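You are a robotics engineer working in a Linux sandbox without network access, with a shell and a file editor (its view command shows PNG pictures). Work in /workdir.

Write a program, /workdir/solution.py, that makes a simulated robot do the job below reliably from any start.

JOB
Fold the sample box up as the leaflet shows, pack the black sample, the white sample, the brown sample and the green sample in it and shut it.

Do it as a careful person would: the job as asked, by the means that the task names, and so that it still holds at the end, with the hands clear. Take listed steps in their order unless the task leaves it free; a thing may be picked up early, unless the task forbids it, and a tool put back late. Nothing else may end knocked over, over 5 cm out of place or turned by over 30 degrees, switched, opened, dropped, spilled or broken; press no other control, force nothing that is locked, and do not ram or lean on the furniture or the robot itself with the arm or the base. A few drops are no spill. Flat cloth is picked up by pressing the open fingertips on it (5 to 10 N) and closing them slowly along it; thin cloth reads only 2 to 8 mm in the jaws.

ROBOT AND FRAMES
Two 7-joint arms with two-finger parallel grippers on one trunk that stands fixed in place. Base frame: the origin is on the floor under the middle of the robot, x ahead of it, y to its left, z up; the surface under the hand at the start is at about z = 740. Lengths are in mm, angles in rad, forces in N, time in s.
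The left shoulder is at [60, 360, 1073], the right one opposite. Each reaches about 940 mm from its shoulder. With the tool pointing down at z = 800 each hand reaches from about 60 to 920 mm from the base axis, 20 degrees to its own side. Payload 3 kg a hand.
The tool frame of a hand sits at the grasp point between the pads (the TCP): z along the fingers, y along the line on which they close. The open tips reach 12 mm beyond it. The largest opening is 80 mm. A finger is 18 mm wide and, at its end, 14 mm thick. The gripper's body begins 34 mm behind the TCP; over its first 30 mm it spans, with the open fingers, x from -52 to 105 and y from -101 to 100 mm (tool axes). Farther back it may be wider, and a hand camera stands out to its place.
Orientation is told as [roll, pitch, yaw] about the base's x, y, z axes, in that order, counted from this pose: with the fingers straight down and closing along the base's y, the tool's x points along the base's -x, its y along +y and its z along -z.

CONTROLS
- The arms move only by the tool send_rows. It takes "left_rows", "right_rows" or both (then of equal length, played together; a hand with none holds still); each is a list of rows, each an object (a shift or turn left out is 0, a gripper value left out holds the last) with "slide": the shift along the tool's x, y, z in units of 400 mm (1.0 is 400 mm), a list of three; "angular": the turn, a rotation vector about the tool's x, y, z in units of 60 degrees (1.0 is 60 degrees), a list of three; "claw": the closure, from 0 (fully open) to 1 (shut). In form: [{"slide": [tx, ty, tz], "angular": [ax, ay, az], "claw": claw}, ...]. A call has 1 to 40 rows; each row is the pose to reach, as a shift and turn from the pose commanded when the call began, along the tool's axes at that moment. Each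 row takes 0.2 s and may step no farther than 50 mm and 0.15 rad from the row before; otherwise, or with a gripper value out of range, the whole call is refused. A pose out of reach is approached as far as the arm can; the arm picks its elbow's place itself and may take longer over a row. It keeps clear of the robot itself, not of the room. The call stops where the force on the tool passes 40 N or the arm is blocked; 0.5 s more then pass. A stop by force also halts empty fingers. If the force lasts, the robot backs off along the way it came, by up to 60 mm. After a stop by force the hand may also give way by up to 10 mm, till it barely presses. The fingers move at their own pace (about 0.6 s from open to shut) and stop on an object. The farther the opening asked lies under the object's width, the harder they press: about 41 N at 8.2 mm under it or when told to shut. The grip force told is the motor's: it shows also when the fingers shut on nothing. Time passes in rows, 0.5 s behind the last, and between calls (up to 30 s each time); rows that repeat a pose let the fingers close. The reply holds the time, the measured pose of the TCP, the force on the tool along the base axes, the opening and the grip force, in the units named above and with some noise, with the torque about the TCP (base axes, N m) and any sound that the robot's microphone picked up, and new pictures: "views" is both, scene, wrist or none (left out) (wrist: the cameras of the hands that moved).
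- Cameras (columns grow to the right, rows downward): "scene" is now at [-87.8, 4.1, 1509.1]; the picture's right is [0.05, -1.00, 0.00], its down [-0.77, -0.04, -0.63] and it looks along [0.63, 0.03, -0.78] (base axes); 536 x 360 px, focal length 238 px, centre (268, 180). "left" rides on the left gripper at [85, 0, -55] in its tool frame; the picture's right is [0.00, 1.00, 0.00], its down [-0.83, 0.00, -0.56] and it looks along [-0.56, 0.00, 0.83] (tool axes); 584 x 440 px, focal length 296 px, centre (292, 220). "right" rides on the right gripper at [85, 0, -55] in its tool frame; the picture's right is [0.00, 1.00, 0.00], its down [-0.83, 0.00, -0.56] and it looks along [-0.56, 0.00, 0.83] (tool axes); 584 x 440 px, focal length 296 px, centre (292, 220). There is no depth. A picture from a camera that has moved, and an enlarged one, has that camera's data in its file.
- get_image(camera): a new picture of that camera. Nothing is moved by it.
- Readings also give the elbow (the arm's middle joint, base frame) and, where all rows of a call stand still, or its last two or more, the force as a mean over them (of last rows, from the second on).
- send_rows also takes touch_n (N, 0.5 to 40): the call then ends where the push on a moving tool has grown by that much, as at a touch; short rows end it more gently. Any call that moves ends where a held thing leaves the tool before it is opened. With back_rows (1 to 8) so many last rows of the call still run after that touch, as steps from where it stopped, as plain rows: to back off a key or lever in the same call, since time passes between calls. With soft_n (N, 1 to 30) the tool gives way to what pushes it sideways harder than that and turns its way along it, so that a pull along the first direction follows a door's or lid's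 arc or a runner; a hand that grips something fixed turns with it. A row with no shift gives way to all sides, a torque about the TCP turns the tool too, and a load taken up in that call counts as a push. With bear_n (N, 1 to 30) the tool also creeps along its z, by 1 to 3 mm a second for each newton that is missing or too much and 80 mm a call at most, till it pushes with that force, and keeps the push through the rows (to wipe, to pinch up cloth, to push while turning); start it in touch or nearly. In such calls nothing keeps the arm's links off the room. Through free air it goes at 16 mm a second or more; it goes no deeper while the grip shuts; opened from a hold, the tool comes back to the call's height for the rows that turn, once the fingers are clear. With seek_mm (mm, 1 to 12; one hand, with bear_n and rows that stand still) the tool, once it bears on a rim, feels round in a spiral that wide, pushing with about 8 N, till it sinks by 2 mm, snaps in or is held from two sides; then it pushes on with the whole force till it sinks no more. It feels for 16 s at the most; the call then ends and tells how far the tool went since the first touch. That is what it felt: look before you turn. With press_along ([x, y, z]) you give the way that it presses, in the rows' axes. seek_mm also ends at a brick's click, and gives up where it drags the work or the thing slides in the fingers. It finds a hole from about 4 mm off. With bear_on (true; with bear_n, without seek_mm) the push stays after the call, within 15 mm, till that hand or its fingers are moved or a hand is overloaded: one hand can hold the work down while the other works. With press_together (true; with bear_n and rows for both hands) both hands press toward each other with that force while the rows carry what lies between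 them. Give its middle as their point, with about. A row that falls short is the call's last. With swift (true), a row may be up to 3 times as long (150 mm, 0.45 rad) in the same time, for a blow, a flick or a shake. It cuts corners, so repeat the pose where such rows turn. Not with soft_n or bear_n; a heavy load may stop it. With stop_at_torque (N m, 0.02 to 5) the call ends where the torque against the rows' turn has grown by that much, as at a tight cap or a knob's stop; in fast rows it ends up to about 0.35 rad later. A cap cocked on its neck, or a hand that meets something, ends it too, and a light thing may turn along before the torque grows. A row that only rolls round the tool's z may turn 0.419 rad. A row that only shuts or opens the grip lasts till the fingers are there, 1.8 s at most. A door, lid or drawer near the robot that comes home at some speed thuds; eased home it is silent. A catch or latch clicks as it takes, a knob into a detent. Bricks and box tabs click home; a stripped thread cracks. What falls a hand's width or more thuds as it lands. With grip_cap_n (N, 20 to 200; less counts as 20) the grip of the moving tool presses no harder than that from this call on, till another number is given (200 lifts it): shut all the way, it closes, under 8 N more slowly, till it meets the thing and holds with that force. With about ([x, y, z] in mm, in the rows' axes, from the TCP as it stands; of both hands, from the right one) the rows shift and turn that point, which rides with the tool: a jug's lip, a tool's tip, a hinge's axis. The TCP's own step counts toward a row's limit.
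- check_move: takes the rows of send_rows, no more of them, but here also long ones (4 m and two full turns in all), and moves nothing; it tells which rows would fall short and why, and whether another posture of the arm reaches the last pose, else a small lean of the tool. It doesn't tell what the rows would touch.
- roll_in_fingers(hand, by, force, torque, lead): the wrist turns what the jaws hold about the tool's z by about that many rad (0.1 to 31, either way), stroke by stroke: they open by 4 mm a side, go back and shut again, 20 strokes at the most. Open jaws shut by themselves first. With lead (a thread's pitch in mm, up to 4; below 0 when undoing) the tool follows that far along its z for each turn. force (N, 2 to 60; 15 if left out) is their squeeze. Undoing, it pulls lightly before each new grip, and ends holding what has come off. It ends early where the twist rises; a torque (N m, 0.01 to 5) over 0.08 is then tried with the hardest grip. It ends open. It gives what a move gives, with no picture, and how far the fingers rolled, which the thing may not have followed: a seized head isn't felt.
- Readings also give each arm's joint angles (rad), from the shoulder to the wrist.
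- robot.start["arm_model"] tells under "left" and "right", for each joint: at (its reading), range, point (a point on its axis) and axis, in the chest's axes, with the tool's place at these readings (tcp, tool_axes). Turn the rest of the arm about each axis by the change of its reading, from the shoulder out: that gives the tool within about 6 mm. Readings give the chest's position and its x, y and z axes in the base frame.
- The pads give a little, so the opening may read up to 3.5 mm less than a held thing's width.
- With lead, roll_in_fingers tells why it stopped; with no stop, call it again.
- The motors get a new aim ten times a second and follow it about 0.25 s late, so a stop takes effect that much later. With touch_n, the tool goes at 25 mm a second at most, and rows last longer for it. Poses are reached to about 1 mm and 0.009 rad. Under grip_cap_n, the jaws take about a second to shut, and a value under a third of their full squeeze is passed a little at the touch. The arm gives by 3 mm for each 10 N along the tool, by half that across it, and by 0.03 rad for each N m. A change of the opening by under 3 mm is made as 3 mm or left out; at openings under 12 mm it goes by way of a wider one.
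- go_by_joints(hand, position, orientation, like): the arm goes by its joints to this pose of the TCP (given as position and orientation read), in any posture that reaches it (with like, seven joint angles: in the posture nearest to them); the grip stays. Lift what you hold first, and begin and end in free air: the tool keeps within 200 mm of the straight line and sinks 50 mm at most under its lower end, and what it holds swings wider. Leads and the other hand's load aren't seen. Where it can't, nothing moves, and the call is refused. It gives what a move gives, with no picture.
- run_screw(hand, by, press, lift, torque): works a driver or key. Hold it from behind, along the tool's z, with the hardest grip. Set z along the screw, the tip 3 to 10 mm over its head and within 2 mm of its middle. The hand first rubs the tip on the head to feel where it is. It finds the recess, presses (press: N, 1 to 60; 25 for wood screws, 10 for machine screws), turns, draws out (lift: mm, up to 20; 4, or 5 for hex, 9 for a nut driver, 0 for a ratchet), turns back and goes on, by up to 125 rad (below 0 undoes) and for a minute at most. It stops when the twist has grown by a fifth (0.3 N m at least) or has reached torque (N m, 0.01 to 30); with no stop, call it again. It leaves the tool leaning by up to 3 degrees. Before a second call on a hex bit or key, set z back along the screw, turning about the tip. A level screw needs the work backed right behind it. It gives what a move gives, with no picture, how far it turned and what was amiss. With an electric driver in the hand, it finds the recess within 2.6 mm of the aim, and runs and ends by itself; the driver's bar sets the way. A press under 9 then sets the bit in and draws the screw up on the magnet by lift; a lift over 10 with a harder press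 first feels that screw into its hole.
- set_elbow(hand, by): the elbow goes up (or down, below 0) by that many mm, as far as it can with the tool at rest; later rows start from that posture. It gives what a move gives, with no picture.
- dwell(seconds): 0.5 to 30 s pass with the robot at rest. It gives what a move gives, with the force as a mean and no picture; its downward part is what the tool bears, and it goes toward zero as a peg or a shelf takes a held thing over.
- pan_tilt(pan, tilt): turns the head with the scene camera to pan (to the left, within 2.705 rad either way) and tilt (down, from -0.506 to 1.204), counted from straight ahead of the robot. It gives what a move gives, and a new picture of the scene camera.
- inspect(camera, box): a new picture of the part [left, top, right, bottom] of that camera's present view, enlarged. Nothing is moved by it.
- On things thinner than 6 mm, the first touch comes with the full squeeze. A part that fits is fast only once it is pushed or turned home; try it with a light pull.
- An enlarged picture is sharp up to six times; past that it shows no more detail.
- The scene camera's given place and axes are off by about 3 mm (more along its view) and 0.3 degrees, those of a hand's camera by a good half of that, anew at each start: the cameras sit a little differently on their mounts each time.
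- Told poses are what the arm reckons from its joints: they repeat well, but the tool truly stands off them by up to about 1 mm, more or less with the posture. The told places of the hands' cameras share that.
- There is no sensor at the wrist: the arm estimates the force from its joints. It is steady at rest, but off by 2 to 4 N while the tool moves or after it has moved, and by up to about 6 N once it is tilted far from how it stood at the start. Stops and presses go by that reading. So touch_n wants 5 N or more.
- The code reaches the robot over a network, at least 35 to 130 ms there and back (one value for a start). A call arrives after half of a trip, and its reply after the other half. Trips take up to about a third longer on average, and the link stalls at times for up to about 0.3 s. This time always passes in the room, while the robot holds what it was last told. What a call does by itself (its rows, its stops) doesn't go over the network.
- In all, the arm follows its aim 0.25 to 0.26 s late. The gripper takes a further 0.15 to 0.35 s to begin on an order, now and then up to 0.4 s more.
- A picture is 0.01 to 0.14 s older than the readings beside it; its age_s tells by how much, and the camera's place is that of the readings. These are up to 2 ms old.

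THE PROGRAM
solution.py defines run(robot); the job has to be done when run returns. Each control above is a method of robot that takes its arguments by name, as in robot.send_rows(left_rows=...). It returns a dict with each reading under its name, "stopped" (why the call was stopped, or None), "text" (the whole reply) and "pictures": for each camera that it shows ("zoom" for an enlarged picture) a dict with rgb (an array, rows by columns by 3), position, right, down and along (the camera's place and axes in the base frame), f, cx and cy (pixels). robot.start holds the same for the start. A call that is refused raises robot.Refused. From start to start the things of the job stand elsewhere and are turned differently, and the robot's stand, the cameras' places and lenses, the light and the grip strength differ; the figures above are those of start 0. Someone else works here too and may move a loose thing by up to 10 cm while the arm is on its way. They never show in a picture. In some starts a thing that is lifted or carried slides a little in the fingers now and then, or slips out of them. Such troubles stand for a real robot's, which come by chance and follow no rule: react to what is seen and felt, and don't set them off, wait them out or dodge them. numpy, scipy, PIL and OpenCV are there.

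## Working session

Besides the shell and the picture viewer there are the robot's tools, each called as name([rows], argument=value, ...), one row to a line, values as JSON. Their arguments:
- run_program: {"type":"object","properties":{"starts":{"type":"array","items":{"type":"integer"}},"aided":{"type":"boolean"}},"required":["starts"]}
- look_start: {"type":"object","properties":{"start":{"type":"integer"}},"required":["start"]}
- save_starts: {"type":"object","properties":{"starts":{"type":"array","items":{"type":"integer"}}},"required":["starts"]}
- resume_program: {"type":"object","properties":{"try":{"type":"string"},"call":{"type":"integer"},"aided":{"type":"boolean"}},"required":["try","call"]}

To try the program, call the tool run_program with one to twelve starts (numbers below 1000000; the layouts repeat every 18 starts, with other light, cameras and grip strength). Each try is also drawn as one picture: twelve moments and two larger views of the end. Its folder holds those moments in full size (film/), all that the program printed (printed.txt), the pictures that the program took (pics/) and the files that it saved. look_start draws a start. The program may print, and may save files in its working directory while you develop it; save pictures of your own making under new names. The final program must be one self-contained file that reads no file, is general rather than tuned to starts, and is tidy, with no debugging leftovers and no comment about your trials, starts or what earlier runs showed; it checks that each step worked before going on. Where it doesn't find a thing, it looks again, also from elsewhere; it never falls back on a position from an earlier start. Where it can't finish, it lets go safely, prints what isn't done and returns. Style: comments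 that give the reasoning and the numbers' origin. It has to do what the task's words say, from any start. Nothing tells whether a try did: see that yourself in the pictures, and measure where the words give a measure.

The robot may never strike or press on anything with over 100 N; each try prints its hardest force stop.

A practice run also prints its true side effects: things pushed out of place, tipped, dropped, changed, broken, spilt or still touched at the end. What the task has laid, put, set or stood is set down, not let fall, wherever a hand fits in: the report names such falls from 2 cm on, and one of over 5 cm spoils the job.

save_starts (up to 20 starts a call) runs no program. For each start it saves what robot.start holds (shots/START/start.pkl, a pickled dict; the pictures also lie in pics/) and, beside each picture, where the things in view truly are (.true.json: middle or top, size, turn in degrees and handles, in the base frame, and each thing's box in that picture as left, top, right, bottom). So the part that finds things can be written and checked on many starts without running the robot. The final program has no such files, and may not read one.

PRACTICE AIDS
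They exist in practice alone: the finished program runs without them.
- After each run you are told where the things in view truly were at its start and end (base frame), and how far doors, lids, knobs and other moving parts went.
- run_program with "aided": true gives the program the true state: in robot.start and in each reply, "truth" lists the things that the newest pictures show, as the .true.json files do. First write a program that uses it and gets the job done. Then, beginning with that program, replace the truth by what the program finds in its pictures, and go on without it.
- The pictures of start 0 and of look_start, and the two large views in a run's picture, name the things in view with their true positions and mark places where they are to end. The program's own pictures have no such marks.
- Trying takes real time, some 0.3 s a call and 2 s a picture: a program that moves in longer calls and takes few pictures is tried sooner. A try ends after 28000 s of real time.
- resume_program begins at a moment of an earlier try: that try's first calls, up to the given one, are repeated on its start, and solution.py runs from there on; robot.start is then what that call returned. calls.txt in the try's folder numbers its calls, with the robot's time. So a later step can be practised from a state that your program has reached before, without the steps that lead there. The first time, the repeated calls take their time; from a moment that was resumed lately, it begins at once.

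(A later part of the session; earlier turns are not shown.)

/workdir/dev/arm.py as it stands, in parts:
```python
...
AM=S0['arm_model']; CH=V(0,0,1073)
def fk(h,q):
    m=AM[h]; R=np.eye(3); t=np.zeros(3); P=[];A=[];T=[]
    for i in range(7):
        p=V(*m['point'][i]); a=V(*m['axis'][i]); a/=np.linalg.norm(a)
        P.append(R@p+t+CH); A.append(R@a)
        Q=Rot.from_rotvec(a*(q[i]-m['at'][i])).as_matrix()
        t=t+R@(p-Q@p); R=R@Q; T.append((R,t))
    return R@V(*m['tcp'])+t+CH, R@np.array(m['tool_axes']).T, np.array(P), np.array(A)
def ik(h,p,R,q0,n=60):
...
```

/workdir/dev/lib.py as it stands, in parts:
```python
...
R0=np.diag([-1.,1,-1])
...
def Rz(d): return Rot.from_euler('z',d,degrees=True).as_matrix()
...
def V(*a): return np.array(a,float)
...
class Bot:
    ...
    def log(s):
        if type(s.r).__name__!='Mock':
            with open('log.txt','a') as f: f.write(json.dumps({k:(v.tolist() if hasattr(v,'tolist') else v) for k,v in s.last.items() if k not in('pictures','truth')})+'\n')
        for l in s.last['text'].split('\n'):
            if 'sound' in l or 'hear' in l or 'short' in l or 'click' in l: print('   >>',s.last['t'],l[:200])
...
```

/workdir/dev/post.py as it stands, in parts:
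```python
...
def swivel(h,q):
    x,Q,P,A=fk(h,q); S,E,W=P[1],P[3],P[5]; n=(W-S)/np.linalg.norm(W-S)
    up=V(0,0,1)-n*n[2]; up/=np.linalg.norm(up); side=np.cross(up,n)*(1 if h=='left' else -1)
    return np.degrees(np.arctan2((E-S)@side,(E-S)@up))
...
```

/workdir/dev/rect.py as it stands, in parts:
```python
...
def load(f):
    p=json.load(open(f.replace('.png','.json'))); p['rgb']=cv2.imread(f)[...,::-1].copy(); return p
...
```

```bash
cd /workdir/dev && cat arm.py mock.py rect.py lg.py tail.py; cat /tmp/top2.py; ls /workdir /workdir/shots/0 /workdir/shots/0/pics; cat /workdir/shots/0/pics/*scene*.true.json; nproc; free -g
```

```text
from lib import *
import pickle
S0=pickle.load(open('/workdir/shots/0/start.pkl','rb'))
AM=S0['arm_model']; CH=V(0,0,1073)
def fk(h,q):
    m=AM[h]; R=np.eye(3); t=np.zeros(3); P=[];A=[];T=[]
    for i in range(7):
        p=V(*m['point'][i]); a=V(*m['axis'][i]); a/=np.linalg.norm(a)
        P.append(R@p+t+CH); A.append(R@a)
        Q=Rot.from_rotvec(a*(q[i]-m['at'][i])).as_matrix()
        t=t+R@(p-Q@p); R=R@Q; T.append((R,t))
    return R@V(*m['tcp'])+t+CH, R@np.array(m['tool_axes']).T, np.array(P), np.array(A)
def ik(h,p,R,q0,n=60):
    q=np.array(q0,float); lo,hi=np.array(AM[h]['range']).T
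    for _ in range(n):
        x,Q,P,A=fk(h,q)
        e=np.r_[(p-x)/300,Rot.from_matrix(R@Q.T).as_rotvec()]
        if np.linalg.norm(e)<1e-4: break
        e*=min(1,0.25/np.linalg.norm(e))
        J=np.vstack([np.cross(A,x-P).T/300,A.T])
        q=np.clip(q+J.T@np.linalg.solve(J@J.T+1e-4*np.eye(6),e),lo,hi)
    return q,np.linalg.norm(e)
def spheres(h,q):
    x,Q,P,A=fk(h,q); out=[]
    def seg(a,b,r,n=4):
        for t in np.linspace(0,1,n): out.append(np.r_[a+(b-a)*t,r])
    w=P[5]; a6=A[5]; fa=(P[5]-P[3]); fa/=np.linalg.norm(fa)
    a5=A[4]*np.sign(A[4]@fa)
    inw=-a6 if h=='left' else a6
    z=Q[:,2]
    seg(P[3],w-a5*230,58); seg(w-a5*230,w-a5*150+inw*65,48); seg(w-a5*140+inw*80,w+inw*92,42,5)
    seg(w-inw*5,w+inw*62,50)
    c7=x-z*210.4
    seg(c7-z*35,c7+z*55,46)
    seg(w,c7,46)
    T=lambda *a: x+Q@V(*a)
    for sg in(1,-1): seg(T(0,0,-130),T(0,sg*70,-128),24)
    for zz in(-54,-80): seg(T(0,-80,zz),T(0,80,zz),22,8)
    seg(T(-38,0,-55),T(-38,0,-77),18,2)
    seg(T(30,0,-95),T(70,0,-72),10); seg(T(88,0,-58),T(88,0,-58),23,1)
    seg(T(0,0,0),T(0,0,-25),22,2)
    return np.array(out)
def clear(ql,qr):
    a=spheres('left',ql); c=spheres('right',qr)
    d=np.linalg.norm(a[:,None,:3]-c[None,:,:3],axis=-1)-a[:,None,3]-c[None,:,3]
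    return d.min(),np.unravel_index(d.argmin(),d.shape)
from arm import *
import sys
class Mock:
    class Refused(Exception): pass
    def __init__(s,n,box=None):
        s.start=pickle.load(open('/workdir/shots/%d/start.pkl'%n,'rb'))
        s.start['truth']=json.load(open('/workdir/shots/%d/pics/000_scene.true.json'%n))['things']
        if box:
            t=[t for t in s.start['truth'] if t['name']=='sample box'][0]; t['centre'][:2]=box[:2]; t['yaw']=box[2]
        s.q={h:np.array(s.start[h+'_joint angles']) for h in('left','right')}
        s.p={h:(V(*s.start[h+'_position']),Rot.from_euler('xyz',s.start[h+'_orientation']).as_matrix()@R0) for h in s.q}
        s.g={'left':80,'right':80}; s.t=0; s.n=0; s.log=[]; s.tag=''
    def rd(s):
        d={'stopped':None,'text':'','t':s.t,'truth':s.start['truth'],'pictures':dict(s.start['pictures'],zoom=s.start['pictures']['scene'])}
        for h in s.q:
            d[h+'_position']=s.p[h][0]; d[h+'_orientation']=Rot.from_matrix(s.p[h][1]@R0).as_euler('xyz'); d[h+'_ft_force']=[0,0,0]; d[h+'_gripper_width']=s.g[h]; d[h+'_joint angles']=s.q[h]
        return d
    def send_rows(s,left_rows=None,right_rows=None,**kw):
        W={h:r for h,r in(('left',left_rows),('right',right_rows)) if r}; P0=dict(s.p); s.n+=1
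        for i in range(len(next(iter(W.values())))):
            err=0
            for h in W:
                r=W[h][i]; p,R=P0[h]
                s.p[h]=(p+R@V(*r['slide'])*400,R@Rot.from_rotvec(V(*r['angular'])*np.pi/3).as_matrix())
                s.q[h],e=ik(h,*s.p[h],s.q[h],12); err=max(err,e)
                if 'claw' in r: s.g[h]=80*(1-r['claw'])
            lim,jl=min((min(s.q[h][j]-AM[h]['range'][j][0],AM[h]['range'][j][1]-s.q[h][j]),h[0]+str(j+1)) for h in W for j in range(7))
            s.t+=.2; s.log.append((s.tag,s.n,*clear(s.q['left'],s.q['right']),err,lim,jl))
        s.t+=.6
        return s.rd()
    def go_by_joints(s,hand,position,orientation,like=None):
        p=V(*position); R=Rot.from_euler('xyz',orientation).as_matrix()@R0
        s.q[hand],e=ik(hand,p,R,like if like is not None else s.q[hand]); s.p[hand]=(p,R); s.t+=3
        return s.rd()
    def dwell(s,seconds): s.t+=seconds; return s.rd()
    def get_image(s,**k): return s.rd()
    inspect=get_image
    def report(s):
        out=[]
        for tg in dict.fromkeys(l[0] for l in s.log):
            L=[l for l in s.log if l[0]==tg]; m=min(L,key=lambda l:l[2]); e=max(l[4] for l in L); lim=min(l[5:7] for l in L)
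            out.append('%s:%.0f'%(tg,m[2])+('(%d,%d)'%m[3] if m[2]<15 else '')+(' REACH%.0f'%(e*300) if e>0.005 else '')+(' LIM%.2f%s'%lim if lim[0]<0.1 else ''))
        from post import swivel
        return 't=%.0f sw=%.0f,%.0f '%(s.t,swivel('left',s.q['left']),swivel('right',s.q['right']))+' '.join(out)
if __name__=='__main__':
    import runpy,io,contextlib
    for a in sys.argv[1:]:
        m=Mock(int(a)) if ',' not in a else Mock(13,[float(x) for x in a.split(',')])
        with contextlib.redirect_stdout(io.StringIO()): runpy.run_path('/workdir/solution.py')['run'](m)
        print(a,m.report())
from lib import *
def load(f):
    p=json.load(open(f.replace('.png','.json'))); p['rgb']=cv2.imread(f)[...,::-1].copy(); return p
def rect(p,B,u0,u1,v0,v1,s,z=3):
    u,v=np.meshgrid(np.arange(u0,u1,1/s),np.arange(v1,v0,-1/s))
    P=B.o+np.stack([u,v,u*0+z],-1)@B.R.T
    q=(proj(p,P)-0.5).astype(np.float32)
    return cv2.remap(p['rgb'],q[...,0],q[...,1],cv2.INTER_LINEAR)
if __name__=='__main__':
    B=Frame(498,56,-87.5)
    d='/workdir/runs/004_start13/pics/'
    for n in ('002_left','004_left','013_left'):
        p=load(d+n+'.png')
        s=3
        im=rect(p,B,-160,160,-190,330,s)
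        m=(im[...,2].astype(int)-im[...,0]>-12)&(im.max(-1)>110)
        c=max(cv2.findContours(m.astype(np.uint8),cv2.RETR_EXTERNAL,cv2.CHAIN_APPROX_NONE)[0],key=cv2.contourArea)
        a=cv2.approxPolyDP(c,2.0,True)[:,0]
        print(n,[(round(x/s-160,1),round(330-y/s,1)) for x,y in a.tolist()])
import json,sys,glob,numpy as np
sys.path.insert(0,'/workdir/dev')
from lib import *
run=sorted(glob.glob('/workdir/runs/*'))[-1] if sys.argv[1]=='last' else glob.glob('/workdir/runs/%s*'%sys.argv[1])[0]
B=Frame(*[float(x) for x in sys.argv[2].split(',')])
L=[json.loads(l) for l in open(run+'/log.txt')]
a=int(sys.argv[3]) if len(sys.argv)>3 else -5
b=int(sys.argv[4]) if len(sys.argv)>4 else None
for d in L[a:b]:
    print(d['t'],' | '.join('%s %s F%s'%(h[0],B.inv(d[h+'_position']),np.array(d[h+'_ft_force'])@B.R) for h in('left','right')),(d['stopped'] or '')[:40])
_run=run
def run(robot):
    try: _run(robot)
    except Stop: print('stop')
import sys; sys.path.insert(0,'/workdir/dev')
from lib import *
import pickle
BL=[(-103.5,-124.5),(-98,-172.3),(98,-172.3),(103.5,-124.5),(143,-134),(143,129),(102,124),(132.5,168),(132.5,256),(92,279),(81,312.5),(-81,312.5),(-92,279),(-132.5,256),(-132.5,168),(-102,124),(-143,129),(-143,-134)]
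T=[]
for s in range(18):
    p=pickle.load(open(f'/workdir/shots/{s}/start.pkl','rb'))['pictures']['scene']
    x,y=np.meshgrid(np.arange(1100,150,-3.),np.arange(750,-450,-3.),indexing='ij')
    q=(proj(p,np.stack([x,y,x*0+740],-1))-.5).astype(np.float32)
    im=cv2.remap(p['rgb'],q[...,0],q[...,1],cv2.INTER_LINEAR)
    px=lambda P:np.array([[(750-a[1])/3,(1100-a[0])/3] for a in P]).astype(np.int32)
    for X in range(200,1001,200):
        for Y in range(-400,601,200): cv2.circle(im,tuple(px([(X,Y)])[0].tolist()),2,(255,0,0) if Y else (0,0,255),-1)
    th=json.load(open(f'/workdir/shots/{s}/pics/000_scene.true.json'))['things']
    for t in th:
        if t['name'] in('box leaflet','sample board'):
            F=Frame(*t['centre'][:2],t['yaw']); a,b=np.array(t['size'][:2])/2
            cv2.polylines(im,[px([F.p(i*a,j*b,0) for i,j in((1,1),(1,-1),(-1,-1),(-1,1))])],True,(0,255,0) if 'board' in t['name'] else (255,0,255),1)
        if t['name']=='sample box':
            F=Frame(*t['centre'][:2],t['yaw']); cv2.polylines(im,[px([F.p(u,v,0) for u,v in BL])],True,(255,255,0),1)
    cv2.putText(im,str(s),(5,25),0,0.8,(255,255,0),2); T.append(im)
T+= [T[0]*0]*2
cv2.imwrite('/workdir/pics/a.png',np.vstack([np.hstack(T[i:i+4]) for i in range(0,20,4)])[...,::-1])
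/workdir:
__pycache__
dev
ov.py
pics
runs
shots
solution.py
start0

/workdir/shots/0:
pics
start.pkl

/workdir/shots/0/pics:
000_left.json
000_left.png
000_left.true.json
000_right.json
000_right.png
000_right.true.json
000_scene.json
000_scene.png
000_scene.true.json
{"time_s": 0.0, "things": [{"name": "sample box", "centre": [507.0, 115.0, 741.0], "size": [203.0, 163.0, 3.0], "yaw": 32.0, "tilt": 0, "foot_top_z": [740.0, 743.0], "box": [221, 163, 278, 212]}, {"name": "sample", "centre": [674.0, -132.0, 762.0], "size": [70.0, 45.0, 20.0], "yaw": 96.0, "tilt": 0, "foot_top_z": [752.0, 772.0], "box": [299, 150, 316, 161]}, {"name": "sample box inside", "top": [506.0, 116.0, 743.0], "size": [176.0, 126.0], "yaw": 32.0}, {"name": "sample", "centre": [596.0, -136.0, 762.0], "size": [70.0, 45.0, 20.0], "yaw": 89.0, "tilt": 0, "foot_top_z": [752.0, 772.0], "box": [301, 163, 318, 175]}, {"name": "sample", "centre": [518.0, -140.0, 762.0], "size": [70.0, 45.0, 20.0], "yaw": 91.0, "tilt": 0, "foot_top_z": [752.0, 772.0], "box": [302, 177, 321, 189]}, {"name": "sample", "centre": [440.0, -144.0, 762.0], "size": [70.0, 45.0, 20.0], "yaw": 98.0, "tilt": 0, "foot_top_z": [752.0, 772.0], "box": [303, 192, 324, 206]}, {"name": "sample box right side", "centre": [611.0, 180.0, 741.0], "moves": "turns", "axis": [0.53, -0.85, 0.0], "pivot": [593.0, 168.0, 741.0], "now": 0.0, "shut_open": [90.0, 0.0], "box": [218, 157, 255, 175]}, {"name": "sample box right back ear", "centre": [557.0, 267.0, 741.0], "handles": [[544.0, 280.0, 741.0]], "moves": "turns", "axis": [0.85, 0.53, 0.0], "pivot": [570.0, 246.0, 741.0], "now": 0.0, "shut_open": [90.0, 0.0], "box": [208, 169, 221, 179]}, {"name": "sample box right front ear", "centre": [667.0, 90.0, 741.0], "handles": [[674.0, 70.0, 741.0]], "moves":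 "turns", "axis": [-0.85, -0.53, 0.0], "pivot": [653.0, 114.0, 741.0], "now": -0.0, "shut_open": [90.0, 0.0], "box": [251, 154, 265, 162]}, {"name": "box leaflet", "centre": [832.0, 432.0, 873.0], "size": [420.0, 193.0, 265.0], "yaw": -99.0, "tilt": 0, "foot_top_z": [740.0, 1005.0], "box": [139, 72, 238, 150]}, {"name": "sample box right lid wing", "centre": [495.0, 348.0, 741.0], "handles": [[499.0, 361.0, 741.0]], "moves": "turns", "axis": [0.53, -0.85, 0.0], "pivot": [483.0, 337.0, 741.0], "now": 0.0, "shut_open": [90.0, 0.0], "box": [176, 178, 210, 193]}, {"name": "sample box back wall", "centre": [452.0, 202.0, 741.0], "moves": "turns", "axis": [0.85, 0.53, 0.0], "pivot": [463.0, 184.0, 741.0], "now": -0.0, "shut_open": [90.0, 0.0], "box": [211, 176, 240, 217]}, {"name": "sample box front wall", "centre": [561.0, 27.0, 741.0], "moves": "turns", "axis": [-0.85, -0.53, 0.0], "pivot": [550.0, 45.0, 741.0], "now": -0.0, "shut_open": [90.0, 0.0], "box": [255, 159, 288, 195]}, {"name": "sample box wall top", "centre": [574.0, 6.0, 741.0], "moves": "turns", "axis": [-0.85, -0.53, 0.0], "pivot": [572.0, 9.0, 741.0], "now": -0.0, "shut_open": [90.0, 0.0], "box": [264, 159, 288, 191]}, {"name": "sample box lid", "centre": [400.0, 286.0, 741.0], "moves": "turns", "axis": [0.85, 0.53, 0.0], "pivot": [441.0, 220.0, 741.0], "now": -0.0, "shut_open": [90.0, 0.0], "box": [175, 180, 229, 234]}, {"name": "sample box inner wall", "centre": [587.0, -15.0, 741.0], "handles": [[594.0, -26.0, 741.0]], "moves": "turns", "axis": [-0.85, -0.53, 0.0], "pivot": [576.0, 3.0, 741.0], "now": -0.0, "shut_open": [90.0, 0.0], "box": [266, 156, 297, 190]}]}2
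               total        used        free      shared  buff/cache   available
Mem:               3           0           3           0           0           3
Swap:              0           0           0
```

View /workdir/start0/pics/000_scene.png

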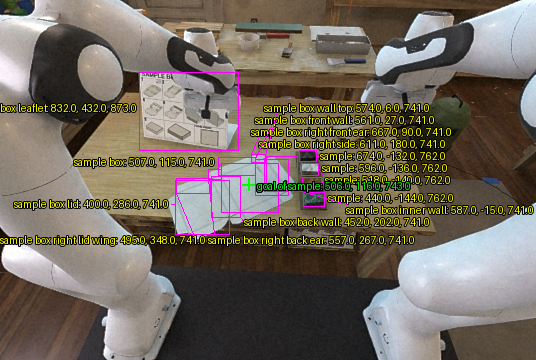

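```bash
cd /workdir/dev && python3 /tmp/top2.py && cp /tmp/top2.py top2.py && python3 - <<'E'
import json
for s in range(18):
    th=json.load(open(f'/workdir/shots/{s}/pics/000_scene.true.json'))['things']
    print(s,[(t['name'][:12],t['centre'][:2],t['yaw']) for t in th if t['name'] in('box leaflet','sample board','sample box')], [t['centre'][:2] for t in th if t['name']=='sample'][:4], set(t['name'] for t in th if not t['name'].startswith('sample') and t['name']!='box leaflet'))
E
```

```text
0 [('sample box', [507.0, 115.0], 32.0), ('box leaflet', [832.0, 432.0], -99.0)] [[674.0, -132.0], [596.0, -136.0], [518.0, -140.0], [440.0, -144.0]] set()
1 [('sample box', [475.0, 21.0], -78.0), ('sample board', [505.0, -279.0], 70.0)] [[615.0, -318.0], [541.0, -292.0], [468.0, -265.0], [395.0, -239.0]] set()
2 [('sample box', [479.0, 182.0], -101.0)] [[340.0, -150.0], [417.0, -143.0], [495.0, -135.0], [573.0, -128.0]] set()
3 [('sample box', [504.0, 85.0], -96.0), ('sample board', [567.0, -170.0], 79.0)] [[681.0, -192.0], [605.0, -178.0], [528.0, -163.0], [452.0, -148.0]] set()
4 [('sample box', [528.0, 37.0], -85.0), ('sample board', [679.0, -271.0], 57.0)] [[778.0, -335.0], [712.0, -292.0], [647.0, -250.0], [581.0, -207.0]] set()
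5 [('sample box', [479.0, 236.0], -106.0), ('sample board', [405.0, -38.0], -71.0)] [[294.0, -75.0], [368.0, -50.0], [442.0, -25.0], [516.0, 0.0]] set()
6 [('sample box', [568.0, 156.0], -97.0), ('sample board', [586.0, -146.0], -79.0)] [[471.0, -169.0], [548.0, -153.0], [624.0, -138.0], [701.0, -123.0]] set()
7 [('sample box', [602.0, 211.0], -92.0), ('sample board', [552.0, -71.0], 125.0)] [[648.0, -4.0], [584.0, -49.0], [520.0, -93.0], [456.0, -138.0]] set()
8 [('sample box', [525.0, 168.0], -84.0), ('sample board', [490.0, -45.0], 99.0)] [[606.0, -26.0], [529.0, -39.0], [452.0, -51.0], [374.0, -63.0]] set()
9 [('sample box', [544.0, 128.0], -74.0), ('sample board', [668.0, -133.0], -115.0), ('box leaflet', [750.0, 542.0], -101.0)] [[562.0, -83.0], [633.0, -116.0], [703.0, -150.0], [774.0, -183.0]] set()
10 [('sample box', [567.0, 161.0], -87.0), ('box leaflet', [801.0, 545.0], -78.0)] [[600.0, -70.0], [678.0, -82.0], [755.0, -94.0], [832.0, -106.0]] set()
11 [('sample box', [594.0, 144.0], -67.0), ('sample board', [557.0, -85.0], 95.0)] [[674.0, -75.0], [596.0, -82.0], [518.0, -88.0], [440.0, -95.0]] set()
12 [('sample box', [401.0, -12.0], -84.0), ('sample board', [510.0, -251.0], -81.0)] [[394.0, -269.0], [471.0, -257.0], [548.0, -245.0], [625.0, -233.0]] set()
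13 [('sample box', [498.0, 56.0], -88.0), ('box leaflet', [757.0, 466.0], -100.0)] [[594.0, -215.0], [517.0, -201.0], [441.0, -187.0], [364.0, -173.0]] set()
14 [('sample box', [504.0, 33.0], -96.0), ('sample board', [565.0, -230.0], -94.0)] [[448.0, -221.0], [526.0, -227.0], [604.0, -233.0], [681.0, -239.0]] set()
15 [('sample box', [459.0, 91.0], -112.0), ('sample board', [471.0, -205.0], 84.0)] [[587.0, -217.0], [510.0, -209.0], [432.0, -200.0], [354.0, -192.0]] set()
16 [('sample box', [426.0, 20.0], -92.0), ('sample board', [550.0, -243.0], -101.0), ('box leaflet', [741.0, 409.0], -82.0)] [[435.0, -222.0], [512.0, -236.0], [589.0, -250.0], [665.0, -265.0]] set()
17 [('sample box', [443.0, 110.0], -98.0), ('sample board', [638.0, -135.0], 75.0), ('box leaflet', [723.0, 500.0], -87.0)] [[751.0, -164.0], [676.0, -145.0], [600.0, -125.0], [525.0, -105.0]] set()
```

View /workdir/pics/a.png

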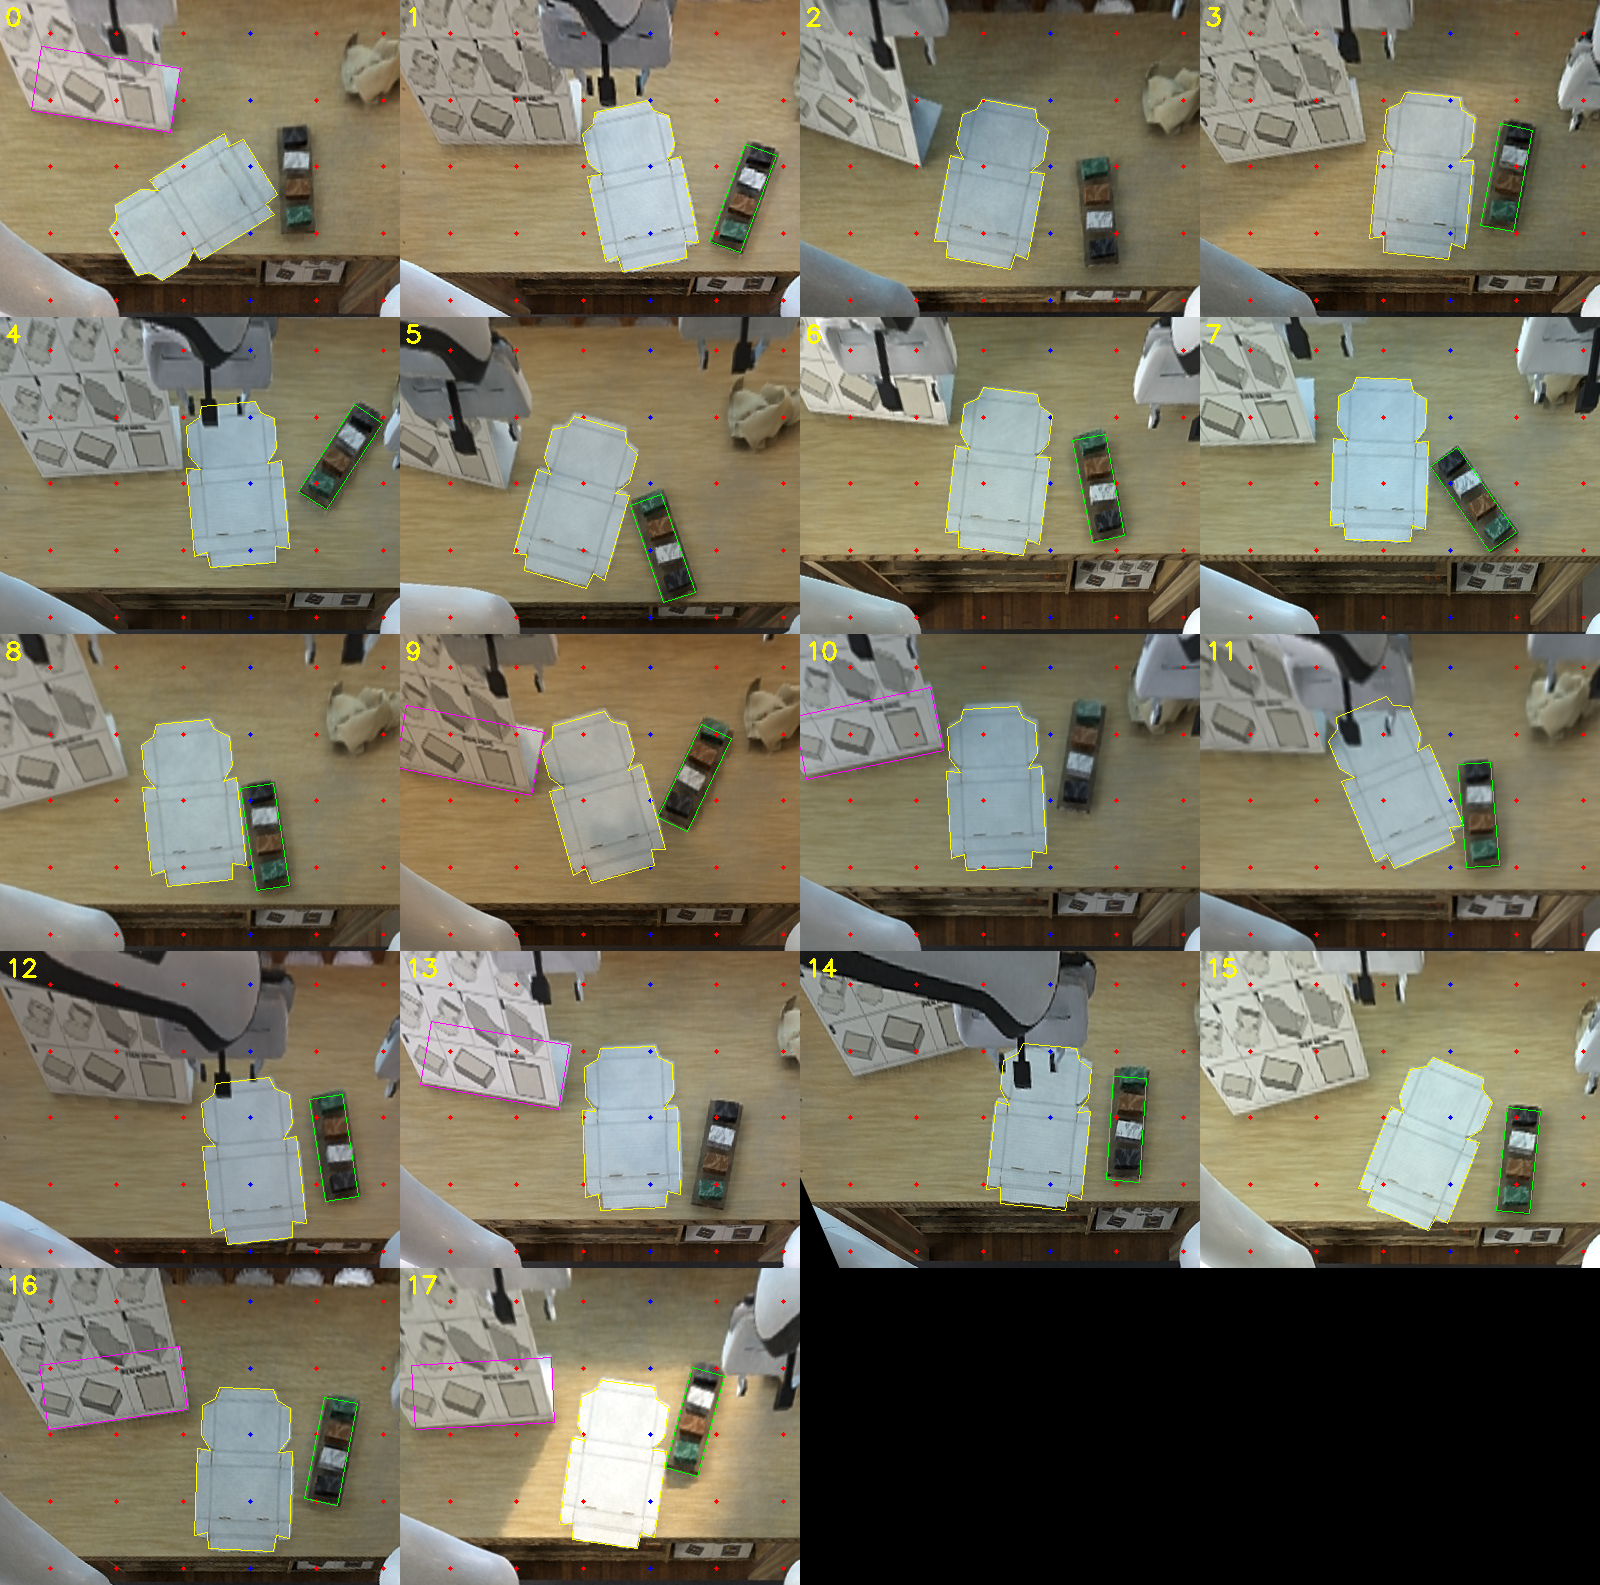

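```bash
cd /workdir/dev && ls /workdir/runs | tr '\n' ' '; for r in 043 044 045 046 047 048 049 050 051 052 053 054 055 056; do echo $r $(ls /workdir/runs/${r}*/pics/*.png | xargs -n1 basename | tr '\n' ' ' | cut -c1-250); done
```

```text
002_start1 003_start7 004_start13 005_start13 006_start13 007_start13 008_start13 009_start13 010_start13 011_start13 012_start13 013_start5 014_start16 015_start16 016_start16 017_start16 018_start16 019_start16 020_start16 021_start16 022_start16 023_start16 024_start16 025_start16 026_start16 027_start16 028_start16 029_start16 030_start16 031_start16 032_start16 033_start16 034_start16 035_start16 036_start16 037_start16 038_start16 039_start16 040_start16 041_start16 042_start16 043_start16 044_start16 045_start16 046_start16 047_start16 048_start16 049_start16 050_start16 051_start16 052_start16 053_start16 054_start16 055_start16 056_start16 057_start13 043 184_right.png 186_right.png 188_right.png 190_right.png 192_right.png 194_right.png 197_right.png 199_right.png 201_right.png 204_right.png 206_right.png 209_right.png
044 184_right.png 186_right.png 188_right.png 190_right.png 192_right.png
045 184_right.png 186_right.png 188_right.png 193_right.png 195_right.png 197_right.png 200_right.png 203_right.png 205_right.png 207_right.png 209_right.png 211_right.png 213_right.png 215_right.png 217_right.png
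046 201_right.png 204_right.png 206_right.png 208_right.png 210_right.png 212_right.png
047 203_right.png 205_right.png 207_right.png 209_right.png 211_right.png 213_right.png 215_right.png 217_right.png 219_right.png 221_right.png 224_right.png
048 225_right.png 243_right.png 247_right.png 263_left.png 267_left.png 285_right.png 289_right.png 293_scene.png 294_zoom.png
049 296_zoom.png 320_right.png 352_scene.png 353_zoom.png
050 355_zoom.png 360_scene.png 361_zoom.png 365_scene.png 366_zoom.png 370_scene.png 371_zoom.png 373_scene.png 374_zoom.png 376_scene.png 377_zoom.png 379_scene.png 380_zoom.png 382_scene.png 383_zoom.png
051 386_zoom.png 387_scene.png 389_zoom.png 391_zoom.png 393_zoom.png 395_zoom.png
052 387_zoom.png 388_scene.png 392_zoom.png 394_zoom.png 397_zoom.png 399_zoom.png 401_zoom.png 403_zoom.png 405_zoom.png
053 226_right.png 253_scene.png 273_right.png 274_scene.png 293_right.png 294_scene.png 312_left.png 316_scene.png 352_scene.png 353_zoom.png
054 271_right.png 273_right.png 275_right.png 277_right.png 279_right.png 281_right.png 283_right.png 285_right.png 287_right.png 289_right.png
055 357_zoom.png 358_scene.png 365_right.png 367_right.png 371_right.png 372_scene.png 379_zoom.png 381_zoom.png 383_zoom.png 385_zoom.png 387_zoom.png 389_zoom.png
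056 391_zoom.png 392_scene.png 394_zoom.png 396_zoom.png 399_zoom.png 402_zoom.png 404_zoom.png 407_zoom.png 411_zoom.png 413_zoom.png 415_zoom.png
```

```bash
cd /workdir/runs && python3 - <<'E'
import cv2,numpy as np
fs=['048_start16/pics/243_right.png','048_start16/pics/267_left.png','048_start16/pics/294_zoom.png','053_start16/pics/226_right.png','053_start16/pics/273_right.png','053_start16/pics/293_right.png','053_start16/pics/274_scene.png','053_start16/pics/353_zoom.png','056_start16/pics/415_zoom.png']
I=[]
for f in fs:
    im=cv2.imread(f); c=np.zeros((440,584,3),np.uint8); c[:im.shape[0],:im.shape[1]]=im[:440,:584]; cv2.putText(c,f[:3]+f[-14:-4],(5,18),0,0.6,(0,255,255),2); I.append(c); print(im.shape)
cv2.imwrite('/workdir/pics/a.png',np.vstack([np.hstack(I[i:i+3]) for i in range(0,9,3)]))
E
cat 053_start16/pics/353_zoom.json; cat 053_start16/pics/273_right.json
```

```text
(440, 584, 3)
(440, 584, 3)
(360, 536, 3)
(440, 584, 3)
(440, 584, 3)
(440, 584, 3)
(360, 536, 3)
(360, 536, 3)
(360, 536, 3)
{"position": [-91.1, -17.0, 1507.4], "right": [-0.2264, -0.974, 0.0], "down": [-0.7684, 0.1787, -0.6145], "along": [0.5985, -0.1391, -0.7889], "f": 826.6, "cx": 405.9, "cy": 113.7, "age_s": 0.021}{"position": [733.0, -126.6, 831.6], "right": [-0.9995, 0.0303, 0.0029], "down": [0.0267, 0.8282, 0.5599], "along": [0.0146, 0.5597, -0.8286], "f": 296.3, "cx": 292.0, "cy": 220.0, "age_s": 0.021}
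```

View /workdir/pics/a.png

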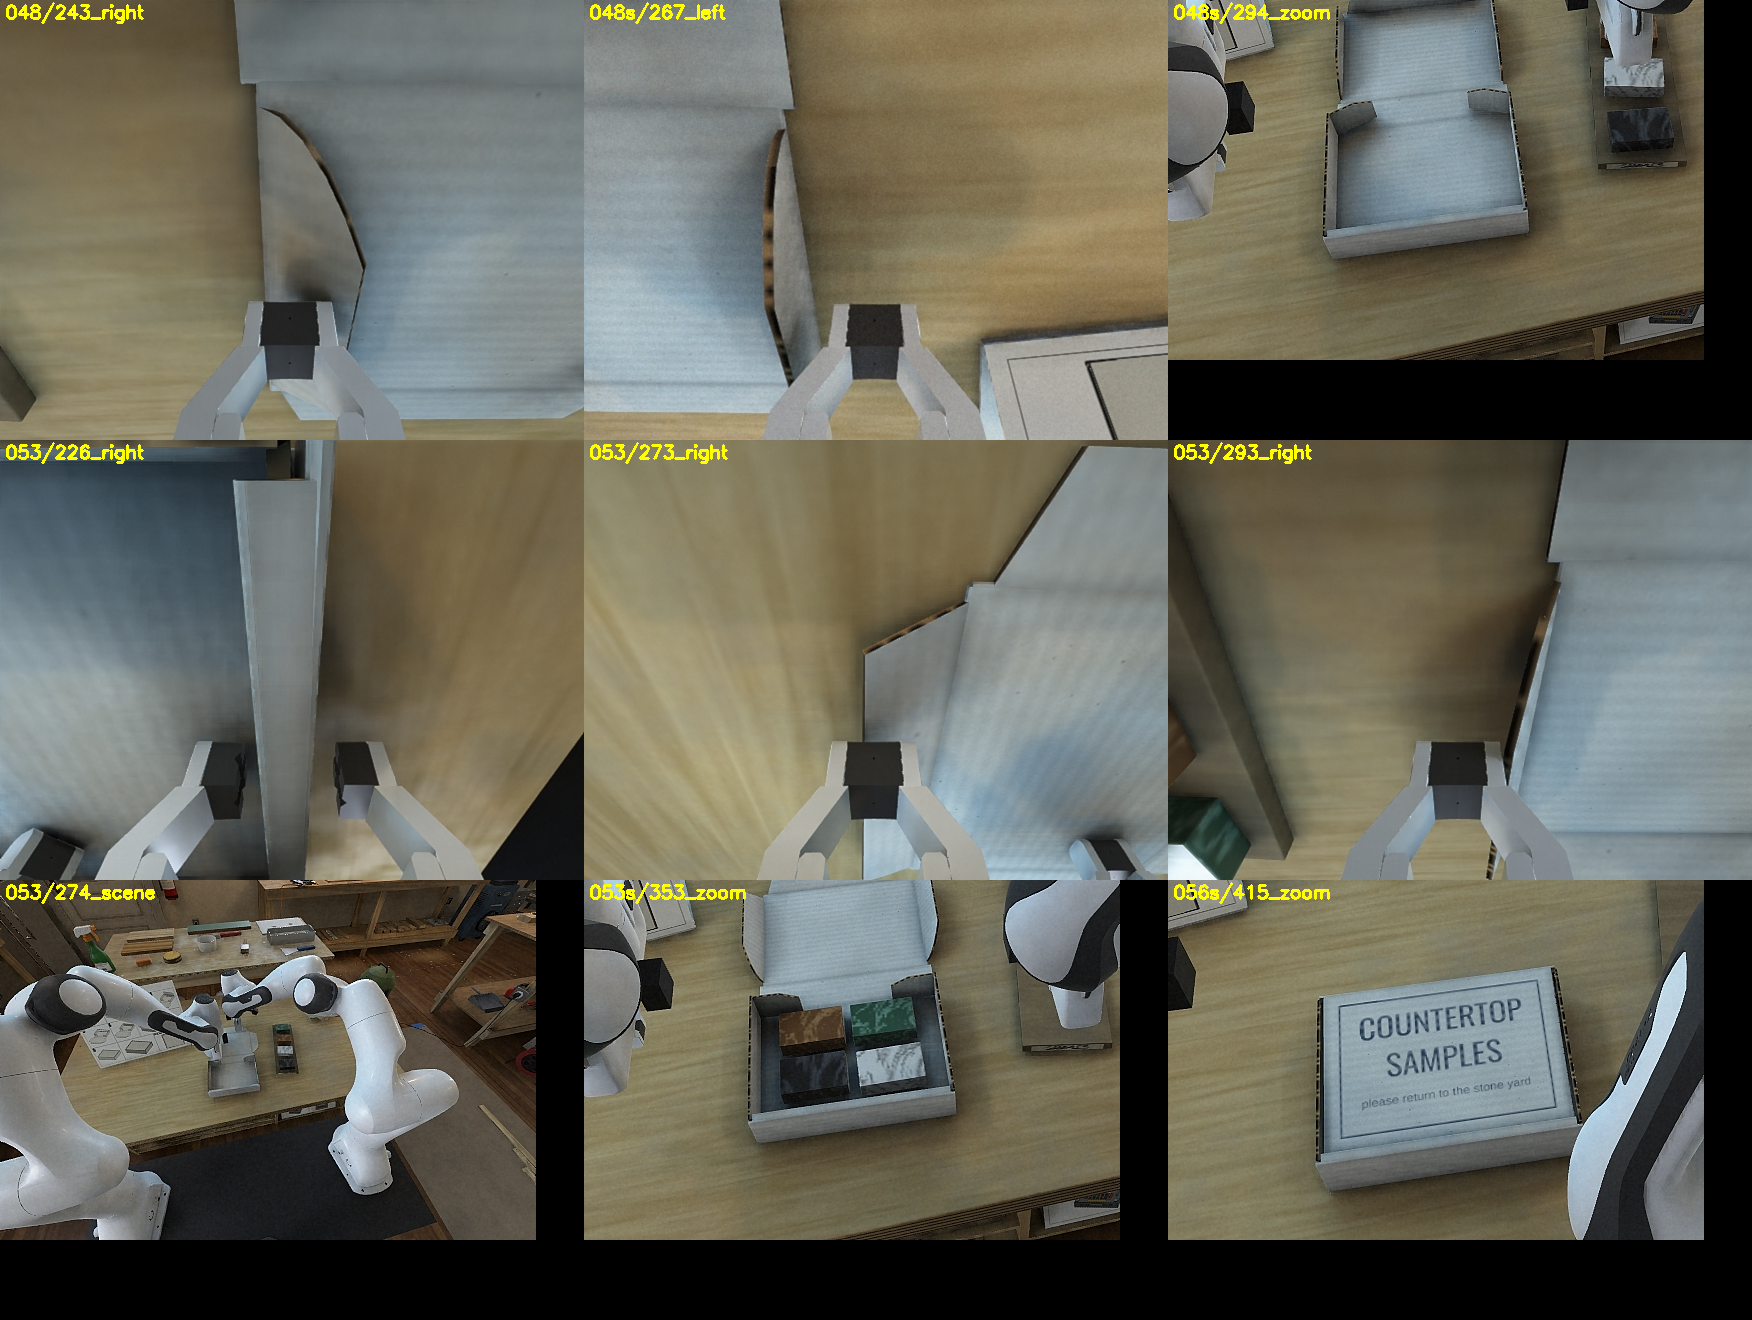

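```bash
cd /workdir/dev && cat post.py; python3 - <<'E'
from arm import *
from post import swivel
for s in range(18):
    S=pickle.load(open(f'/workdir/shots/{s}/start.pkl','rb'))
    print(s,S['left_position'],S['left_orientation'],S['right_position'],S['right_orientation'],S['head pan, tilt'],S['pictures']['scene']['f'],S['chest position'])
print(S.keys()); print(AM['left']['range']); print(AM['right']['range'])
like=[-1.32,0.6,1.55,2.42,-0.81,0.89,-0.24]
for x,y,z in((520,250,930),(400,480,930),(420,520,930),(380,560,930),(400,560,960),(450,450,930)):
    for h,s in(('left',-1),('right',1)):
        q,e=ik(h,V(x,-s*y,z),Rz(s*60)@R0,like,200)
        X,Q,P,A=fk(h,q)
        print((x,y,z),h,np.round(q,2).tolist(),round(e,4),'elbow',P[3],'sw',round(swivel(h,q)))
E
```

```text
from arm import *
np.set_printoptions(precision=2)
def swivel(h,q):
    x,Q,P,A=fk(h,q); S,E,W=P[1],P[3],P[5]; n=(W-S)/np.linalg.norm(W-S)
    up=V(0,0,1)-n*n[2]; up/=np.linalg.norm(up); side=np.cross(up,n)*(1 if h=='left' else -1)
    return np.degrees(np.arctan2((E-S)@side,(E-S)@up))
def posture(h,p,R,sw,q0):
    q,e=ik(h,p,R,q0)
    for _ in range(300):
        d=sw-swivel(h,q)
        if abs(d)<0.3: break
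        x,Q,P,A=fk(h,q); J=np.vstack([np.cross(A,x-P).T/300,A.T]); n=np.linalg.svd(J)[2][-1]
        g=(swivel(h,q+1e-3*n)-swivel(h,q))/1e-3
        q,e=ik(h,p,R,q+n*np.clip(d/g,-.05,.05))
    return q
if __name__=='__main__':
  for sw in(15,25,35,45):
    q=posture('left',V(520,250,930),Rz(-60)@R0,sw,[0,0.4,0.2,2.2,0,0.6,-0.9]); print(sw,q.round(2).tolist(),fk('left',q)[2][3])
0 [650.8, 243.6, 976.3] [0.0, 0.002, 0.002] [590.2, -354.0, 1047.1] [0.0, 0.0, 0.0] [0.054, 0.887] 237.5 [0.0, 0.0, 1073.0]
1 [481.4, 60.1, 1041.7] [0.0, 0.0, 0.0] [420.2, -416.9, 998.6] [-0.001, 0.0, 0.002] [-0.183, 0.906] 204.4 [0.2, -0.1, 1073.0]
2 [578.8, 286.2, 1003.8] [0.0, 0.0, 0.0] [561.2, -261.7, 1078.4] [0.0, 0.0, 0.0] [0.119, 0.972] 243.2 [-0.0, -0.0, 1073.1]
3 [579.9, 168.3, 1016.3] [0.0, -0.001, 0.002] [455.0, -294.3, 1002.6] [0.0, 0.0, 0.002] [-0.126, 0.897] 216.0 [0.0, -0.1, 1073.0]
4 [480.9, 66.4, 1041.7] [0.0, 0.0, 0.0] [436.0, -354.3, 983.0] [0.0, 0.0, 0.002] [-0.014, 0.859] 240.7 [-0.0, -0.0, 1072.9]
5 [442.0, 310.1, 1016.5] [0.0, 0.0, 0.0] [589.2, -146.9, 1008.1] [0.0, 0.0, 0.0] [0.08, 0.983] 248.0 [-0.0, 0.0, 1072.9]
6 [521.2, 263.5, 1026.1] [0.0, 0.002, 0.0] [464.9, -242.3, 1030.3] [0.0, 0.0, 0.002] [0.059, 0.864] 269.4 [0.1, 0.2, 1073.1]
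7 [581.4, 239.4, 1045.5] [0.0, 0.0, 0.0] [485.0, -201.7, 1055.4] [0.0, 0.0, 0.0] [0.157, 0.881] 275.3 [0.1, -0.0, 1073.1]
8 [553.8, 323.6, 1074.1] [0.0, -0.002, 0.0] [603.2, -148.8, 1040.0] [0.002, -0.002, 0.0] [0.251, 0.949] 231.0 [-0.1, 0.0, 1073.2]
9 [628.8, 279.9, 977.3] [0.0, 0.0, 0.0] [638.0, -261.1, 1043.3] [0.0, 0.0, 0.0] [0.091, 0.834] 255.4 [0.2, 0.1, 1073.0]
10 [616.0, 305.6, 1037.3] [0.002, 0.002, -0.004] [497.8, -239.2, 1035.6] [-0.002, 0.0, 0.0] [0.049, 0.789] 254.6 [0.1, 0.1, 1073.0]
11 [499.1, 167.6, 1018.1] [0.0, 0.0, -0.002] [514.4, -216.2, 1071.3] [0.0, 0.0, 0.0] [0.068, 0.866] 209.5 [-0.1, -0.0, 1072.8]
12 [408.6, 38.6, 1045.6] [0.0, 0.0, 0.0] [451.5, -342.3, 973.0] [0.0, 0.0, 0.0] [-0.145, 0.918] 235.3 [0.3, 0.2, 1073.1]
13 [637.1, 200.5, 985.2] [0.0, 0.0, 0.002] [564.4, -401.9, 1081.3] [0.0, 0.002, 0.0] [0.047, 0.956] 260.5 [-0.0, 0.1, 1073.0]
14 [409.5, 35.0, 1053.5] [0.0, 0.0, 0.002] [519.2, -425.7, 981.9] [0.0, 0.002, 0.002] [-0.173, 0.867] 264.2 [-0.0, -0.0, 1073.0]
15 [650.9, 152.2, 973.3] [0.0, 0.002, 0.002] [417.4, -319.7, 1013.8] [0.0, 0.0, 0.0] [0.052, 0.972] 205.5 [0.0, 0.0, 1072.9]
16 [659.6, 123.4, 1075.4] [0.0, 0.0, 0.002] [391.3, -353.8, 1011.1] [0.0, -0.002, 0.002] [-0.229, 0.909] 207.1 [-0.1, -0.1, 1073.0]
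17 [576.8, 238.8, 1025.8] [0.0, 0.0, 0.0] [460.3, -228.3, 999.8] [0.0, -0.002, 0.004] [0.101, 0.895] 241.1 [-0.1, 0.1, 1073.0]
dict_keys(['stopped', 'text', 't', 'left_position', 'left_orientation', 'left_ft_force', 'left_ft_torque', 'left_gripper_width', 'left_finger_force', 'left_joint angles', 'left_elbow', 'right_position', 'right_orientation', 'right_ft_force', 'right_ft_torque', 'right_gripper_width', 'right_finger_force', 'right_joint angles', 'right_elbow', 'chest position', 'chest axes', 'head pan, tilt', 'pictures', 'arm_model'])
[[-2.86234, 2.86234], [-1.72788, 1.72788], [-2.86234, 2.86234], [0.10472, 3.03687], [-2.86234, 2.86234], [-0.57596, 3.12414], [-3.64774, 2.07694]]
[[-2.86234, 2.86234], [-1.72788, 1.72788], [-2.86234, 2.86234], [0.10472, 3.03687], [-2.86234, 2.86234], [-0.57596, 3.12414], [-3.64774, 2.07694]]
(520, 250, 930) left [-1.32, 0.6, 1.55, 2.42, -0.81, 0.89, -0.24] 0.0 elbow [ 183.83  513.81 1333.06] sw 35
(520, 250, 930) right [-1.32, 0.6, 1.55, 2.42, -0.81, 0.89, -0.24] 0.0 elbow [ 184.02 -513.85 1333.06] sw 35
(400, 480, 930) left [-2.31, 0.88, 1.86, 2.74, -1.02, 1.04, -0.66] 0.0001 elbow [ -35.3   581.11 1293.57] sw 49
(400, 480, 930) right [-2.31, 0.88, 1.86, 2.74, -1.02, 1.04, -0.66] 0.0001 elbow [ -35.14 -581.24 1293.64] sw 49
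(420, 520, 930) left [-2.26, 0.85, 1.78, 2.64, -1.02, 1.04, -0.74] 0.0 elbow [ -21.41  585.01 1295.18] sw 48
(420, 520, 930) right [-2.26, 0.85, 1.78, 2.64, -1.02, 1.04, -0.74] 0.0 elbow [ -21.28 -585.14 1295.23] sw 48
(380, 560, 930) left [-2.44, 0.92, 1.8, 2.69, -1.06, 1.09, -0.85] 0.0 elbow [ -72.48  575.79 1279.17] sw 52
(380, 560, 930) right [-2.44, 0.92, 1.8, 2.69, -1.06, 1.09, -0.85] 0.0 elbow [ -72.38 -575.94 1279.23] sw 52
(400, 560, 960) left [-2.39, 0.94, 1.86, 2.62, -1.0, 1.16, -0.85] 0.0 elbow [ -62.75  581.66 1278.96] sw 53
(400, 560, 960) right [-2.39, 0.94, 1.86, 2.62, -1.0, 1.16, -0.85] 0.0 elbow [ -62.66 -581.8  1279.01] sw 53
(450, 450, 930) left [-2.07, 0.77, 1.78, 2.63, -0.96, 0.98, -0.59] 0.0 elbow [  31.44  581.4  1311.3 ] sw 44
(450, 450, 930) right [-2.07, 0.77, 1.78, 2.63, -0.96, 0.98, -0.59] 0.0 elbow [  31.61 -581.5  1311.35] sw 44
```

```bash
mkdir -p /workdir/fin && cd /workdir/fin && grep -h -o '"stopped": "[^"]*"' ../runs/*/log.txt 2>/dev/null | sed 's/[0-9.]\+/N/g' | sort | uniq -c | sort -rn | head; python3 - <<'E'
import json,glob,re,collections
c=collections.Counter()
for f in glob.glob('/workdir/runs/*/log.txt'):
    for l in open(f):
        d=json.loads(l)
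        for t in d['text'].split('\n'):
            c[re.sub(r'-?[0-9.]+','N',t)[:260]]+=1
for k,v in c.most_common(70): print(v,k)
E
```

```text
     13 "stopped": "stopped in row N (right hand): the force on the tool changed by as much as was asked; the commanded pose now lies on the row's line, as far along as the tool got"
      7 "stopped": "stopped in row N (right hand): the held thing left the tool; the commanded pose is now the measured one"
      7 "stopped": "stopped in row N (right hand): the force on the tool passed its limit at N N (the readings are from after the stop); the commanded pose is now the measured one"
      5 "stopped": "stopped in row N (left hand): the force on the tool passed its limit at N N (the readings are from after the stop); the commanded pose is now the measured one"
      2 "stopped": "stopped in row N (left hand): the force on the tool changed by as much as was asked; the commanded pose now lies on the row's line, as far along as the tool got"
786 t: N
786 left_position: [N, N, N]
786 left_orientation: [N, N, N]
786 left_ft_force: [N, N, N]
786 left_ft_torque: [N, N, N]
786 left_gripper_width: N
786 left_finger_force: N
786 left_joint angles: [N, N, N, N, N, N, N]
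786 left_elbow: [N, N, N]
786 right_position: [N, N, N]
786 right_orientation: [N, N, N]
786 right_ft_force: [N, N, N]
786 right_ft_torque: [N, N, N]
786 right_gripper_width: N
786 right_finger_force: N
786 right_joint angles: [N, N, N, N, N, N, N]
786 right_elbow: [N, N, N]
786 chest position: [N, N, N]
786 chest axes: [[N, N, N], [N, N, N], [N, N, N]]
786 head pan, tilt: [N, N]
515 right joints allow a turn about the tool's z of: [N, N]
278 left joints allow a turn about the tool's z of: [N, N]
253 left_still pressing with: N
127 right_still pressing with: N
82 left_mean force: [N, N, N]
82 right_mean force: [N, N, N]
13 stopped in row N (right hand): the force on the tool changed by as much as was asked; the commanded pose now lies on the row's line, as far along as the tool got
12 stops so far: N, the hardest at N N
7 stopped in row N (right hand): the force on the tool passed its limit at N N (the readings are from after the stop); the commanded pose is now the measured one
7 stopped in row N (right hand): the held thing left the tool; the commanded pose is now the measured one
5 stopped in row N (left hand): the force on the tool passed its limit at N N (the readings are from after the stop); the commanded pose is now the measured one
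2 right hand out of reach, approached as far as the arm can: row N (row N: the arm would meet the other arm; short by N mm and N rad)
2 stopped in row N (left hand): the force on the tool changed by as much as was asked; the commanded pose now lies on the row's line, as far along as the tool got
1 heard: click, click
1 right hand out of reach, approached as far as the arm can: row N (row N: joint N at its end (N is at the shoulder); short by N mm and N rad)
```

```bash
cd /workdir && ls pics runs/002_start1/pics runs/003_start7/pics | head -60; tail -5 runs/056*/printed.txt; ls runs/056*
```

```text
pics:
a.png
b.png
ov0.png
ov1.png
ov2.png

runs/002_start1/pics:
000_left.json
000_left.png
000_right.json
000_right.png
000_scene.json
000_scene.png

runs/003_start7/pics:
000_left.json
000_left.png
000_right.json
000_right.png
000_scene.json
000_scene.png
001_zoom.json
001_zoom.png
002_zoom.json
002_zoom.png
003_zoom.json
003_zoom.png
004_zoom.json
004_zoom.png
005_zoom.json
005_zoom.png
006_zoom.json
006_zoom.png
007_left.json
007_left.png
in [90.7, 80.6, 95.7, 86.8, 86.9, 91.9, None] [ 0.1 -1.   1. ] -93.0 0 [1.6 1.8 2.3] [-0.1  2.  -0.3]
shut [90.7, 91.4, 94.9, 87.4, 87.4, 91.7, None] [ 0.1 -1.   1. ] -93.0 0 [0.1 1.5 6.1] [-0.9  1.4 -1.9]
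up [90.7, 91.9, 94.9, 87.4, 87.4, 91.7, None] [ 0.1 -1.   1. ] -93.0 0 [0.7 0.  0.7] [-1.   1.2 -1. ]
away [None, 91.9, 94.9, 87.4, 87.4, 91.7, None] [ 0.1 -1.   1. ] -93.0 0 [ 2.  -0.1  0.9] [0.8 1.5 0. ]
20 s [None, 91.9, 94.9, 87.4, 87.4, 91.7, None] [ 0.1 -1.   1. ] -93.0 0 [ 2.  -0.1  0.9] [0.8 1.5 0. ]
calls.txt
film
film.png
log.txt
pics
printed.txt
solution.py
```

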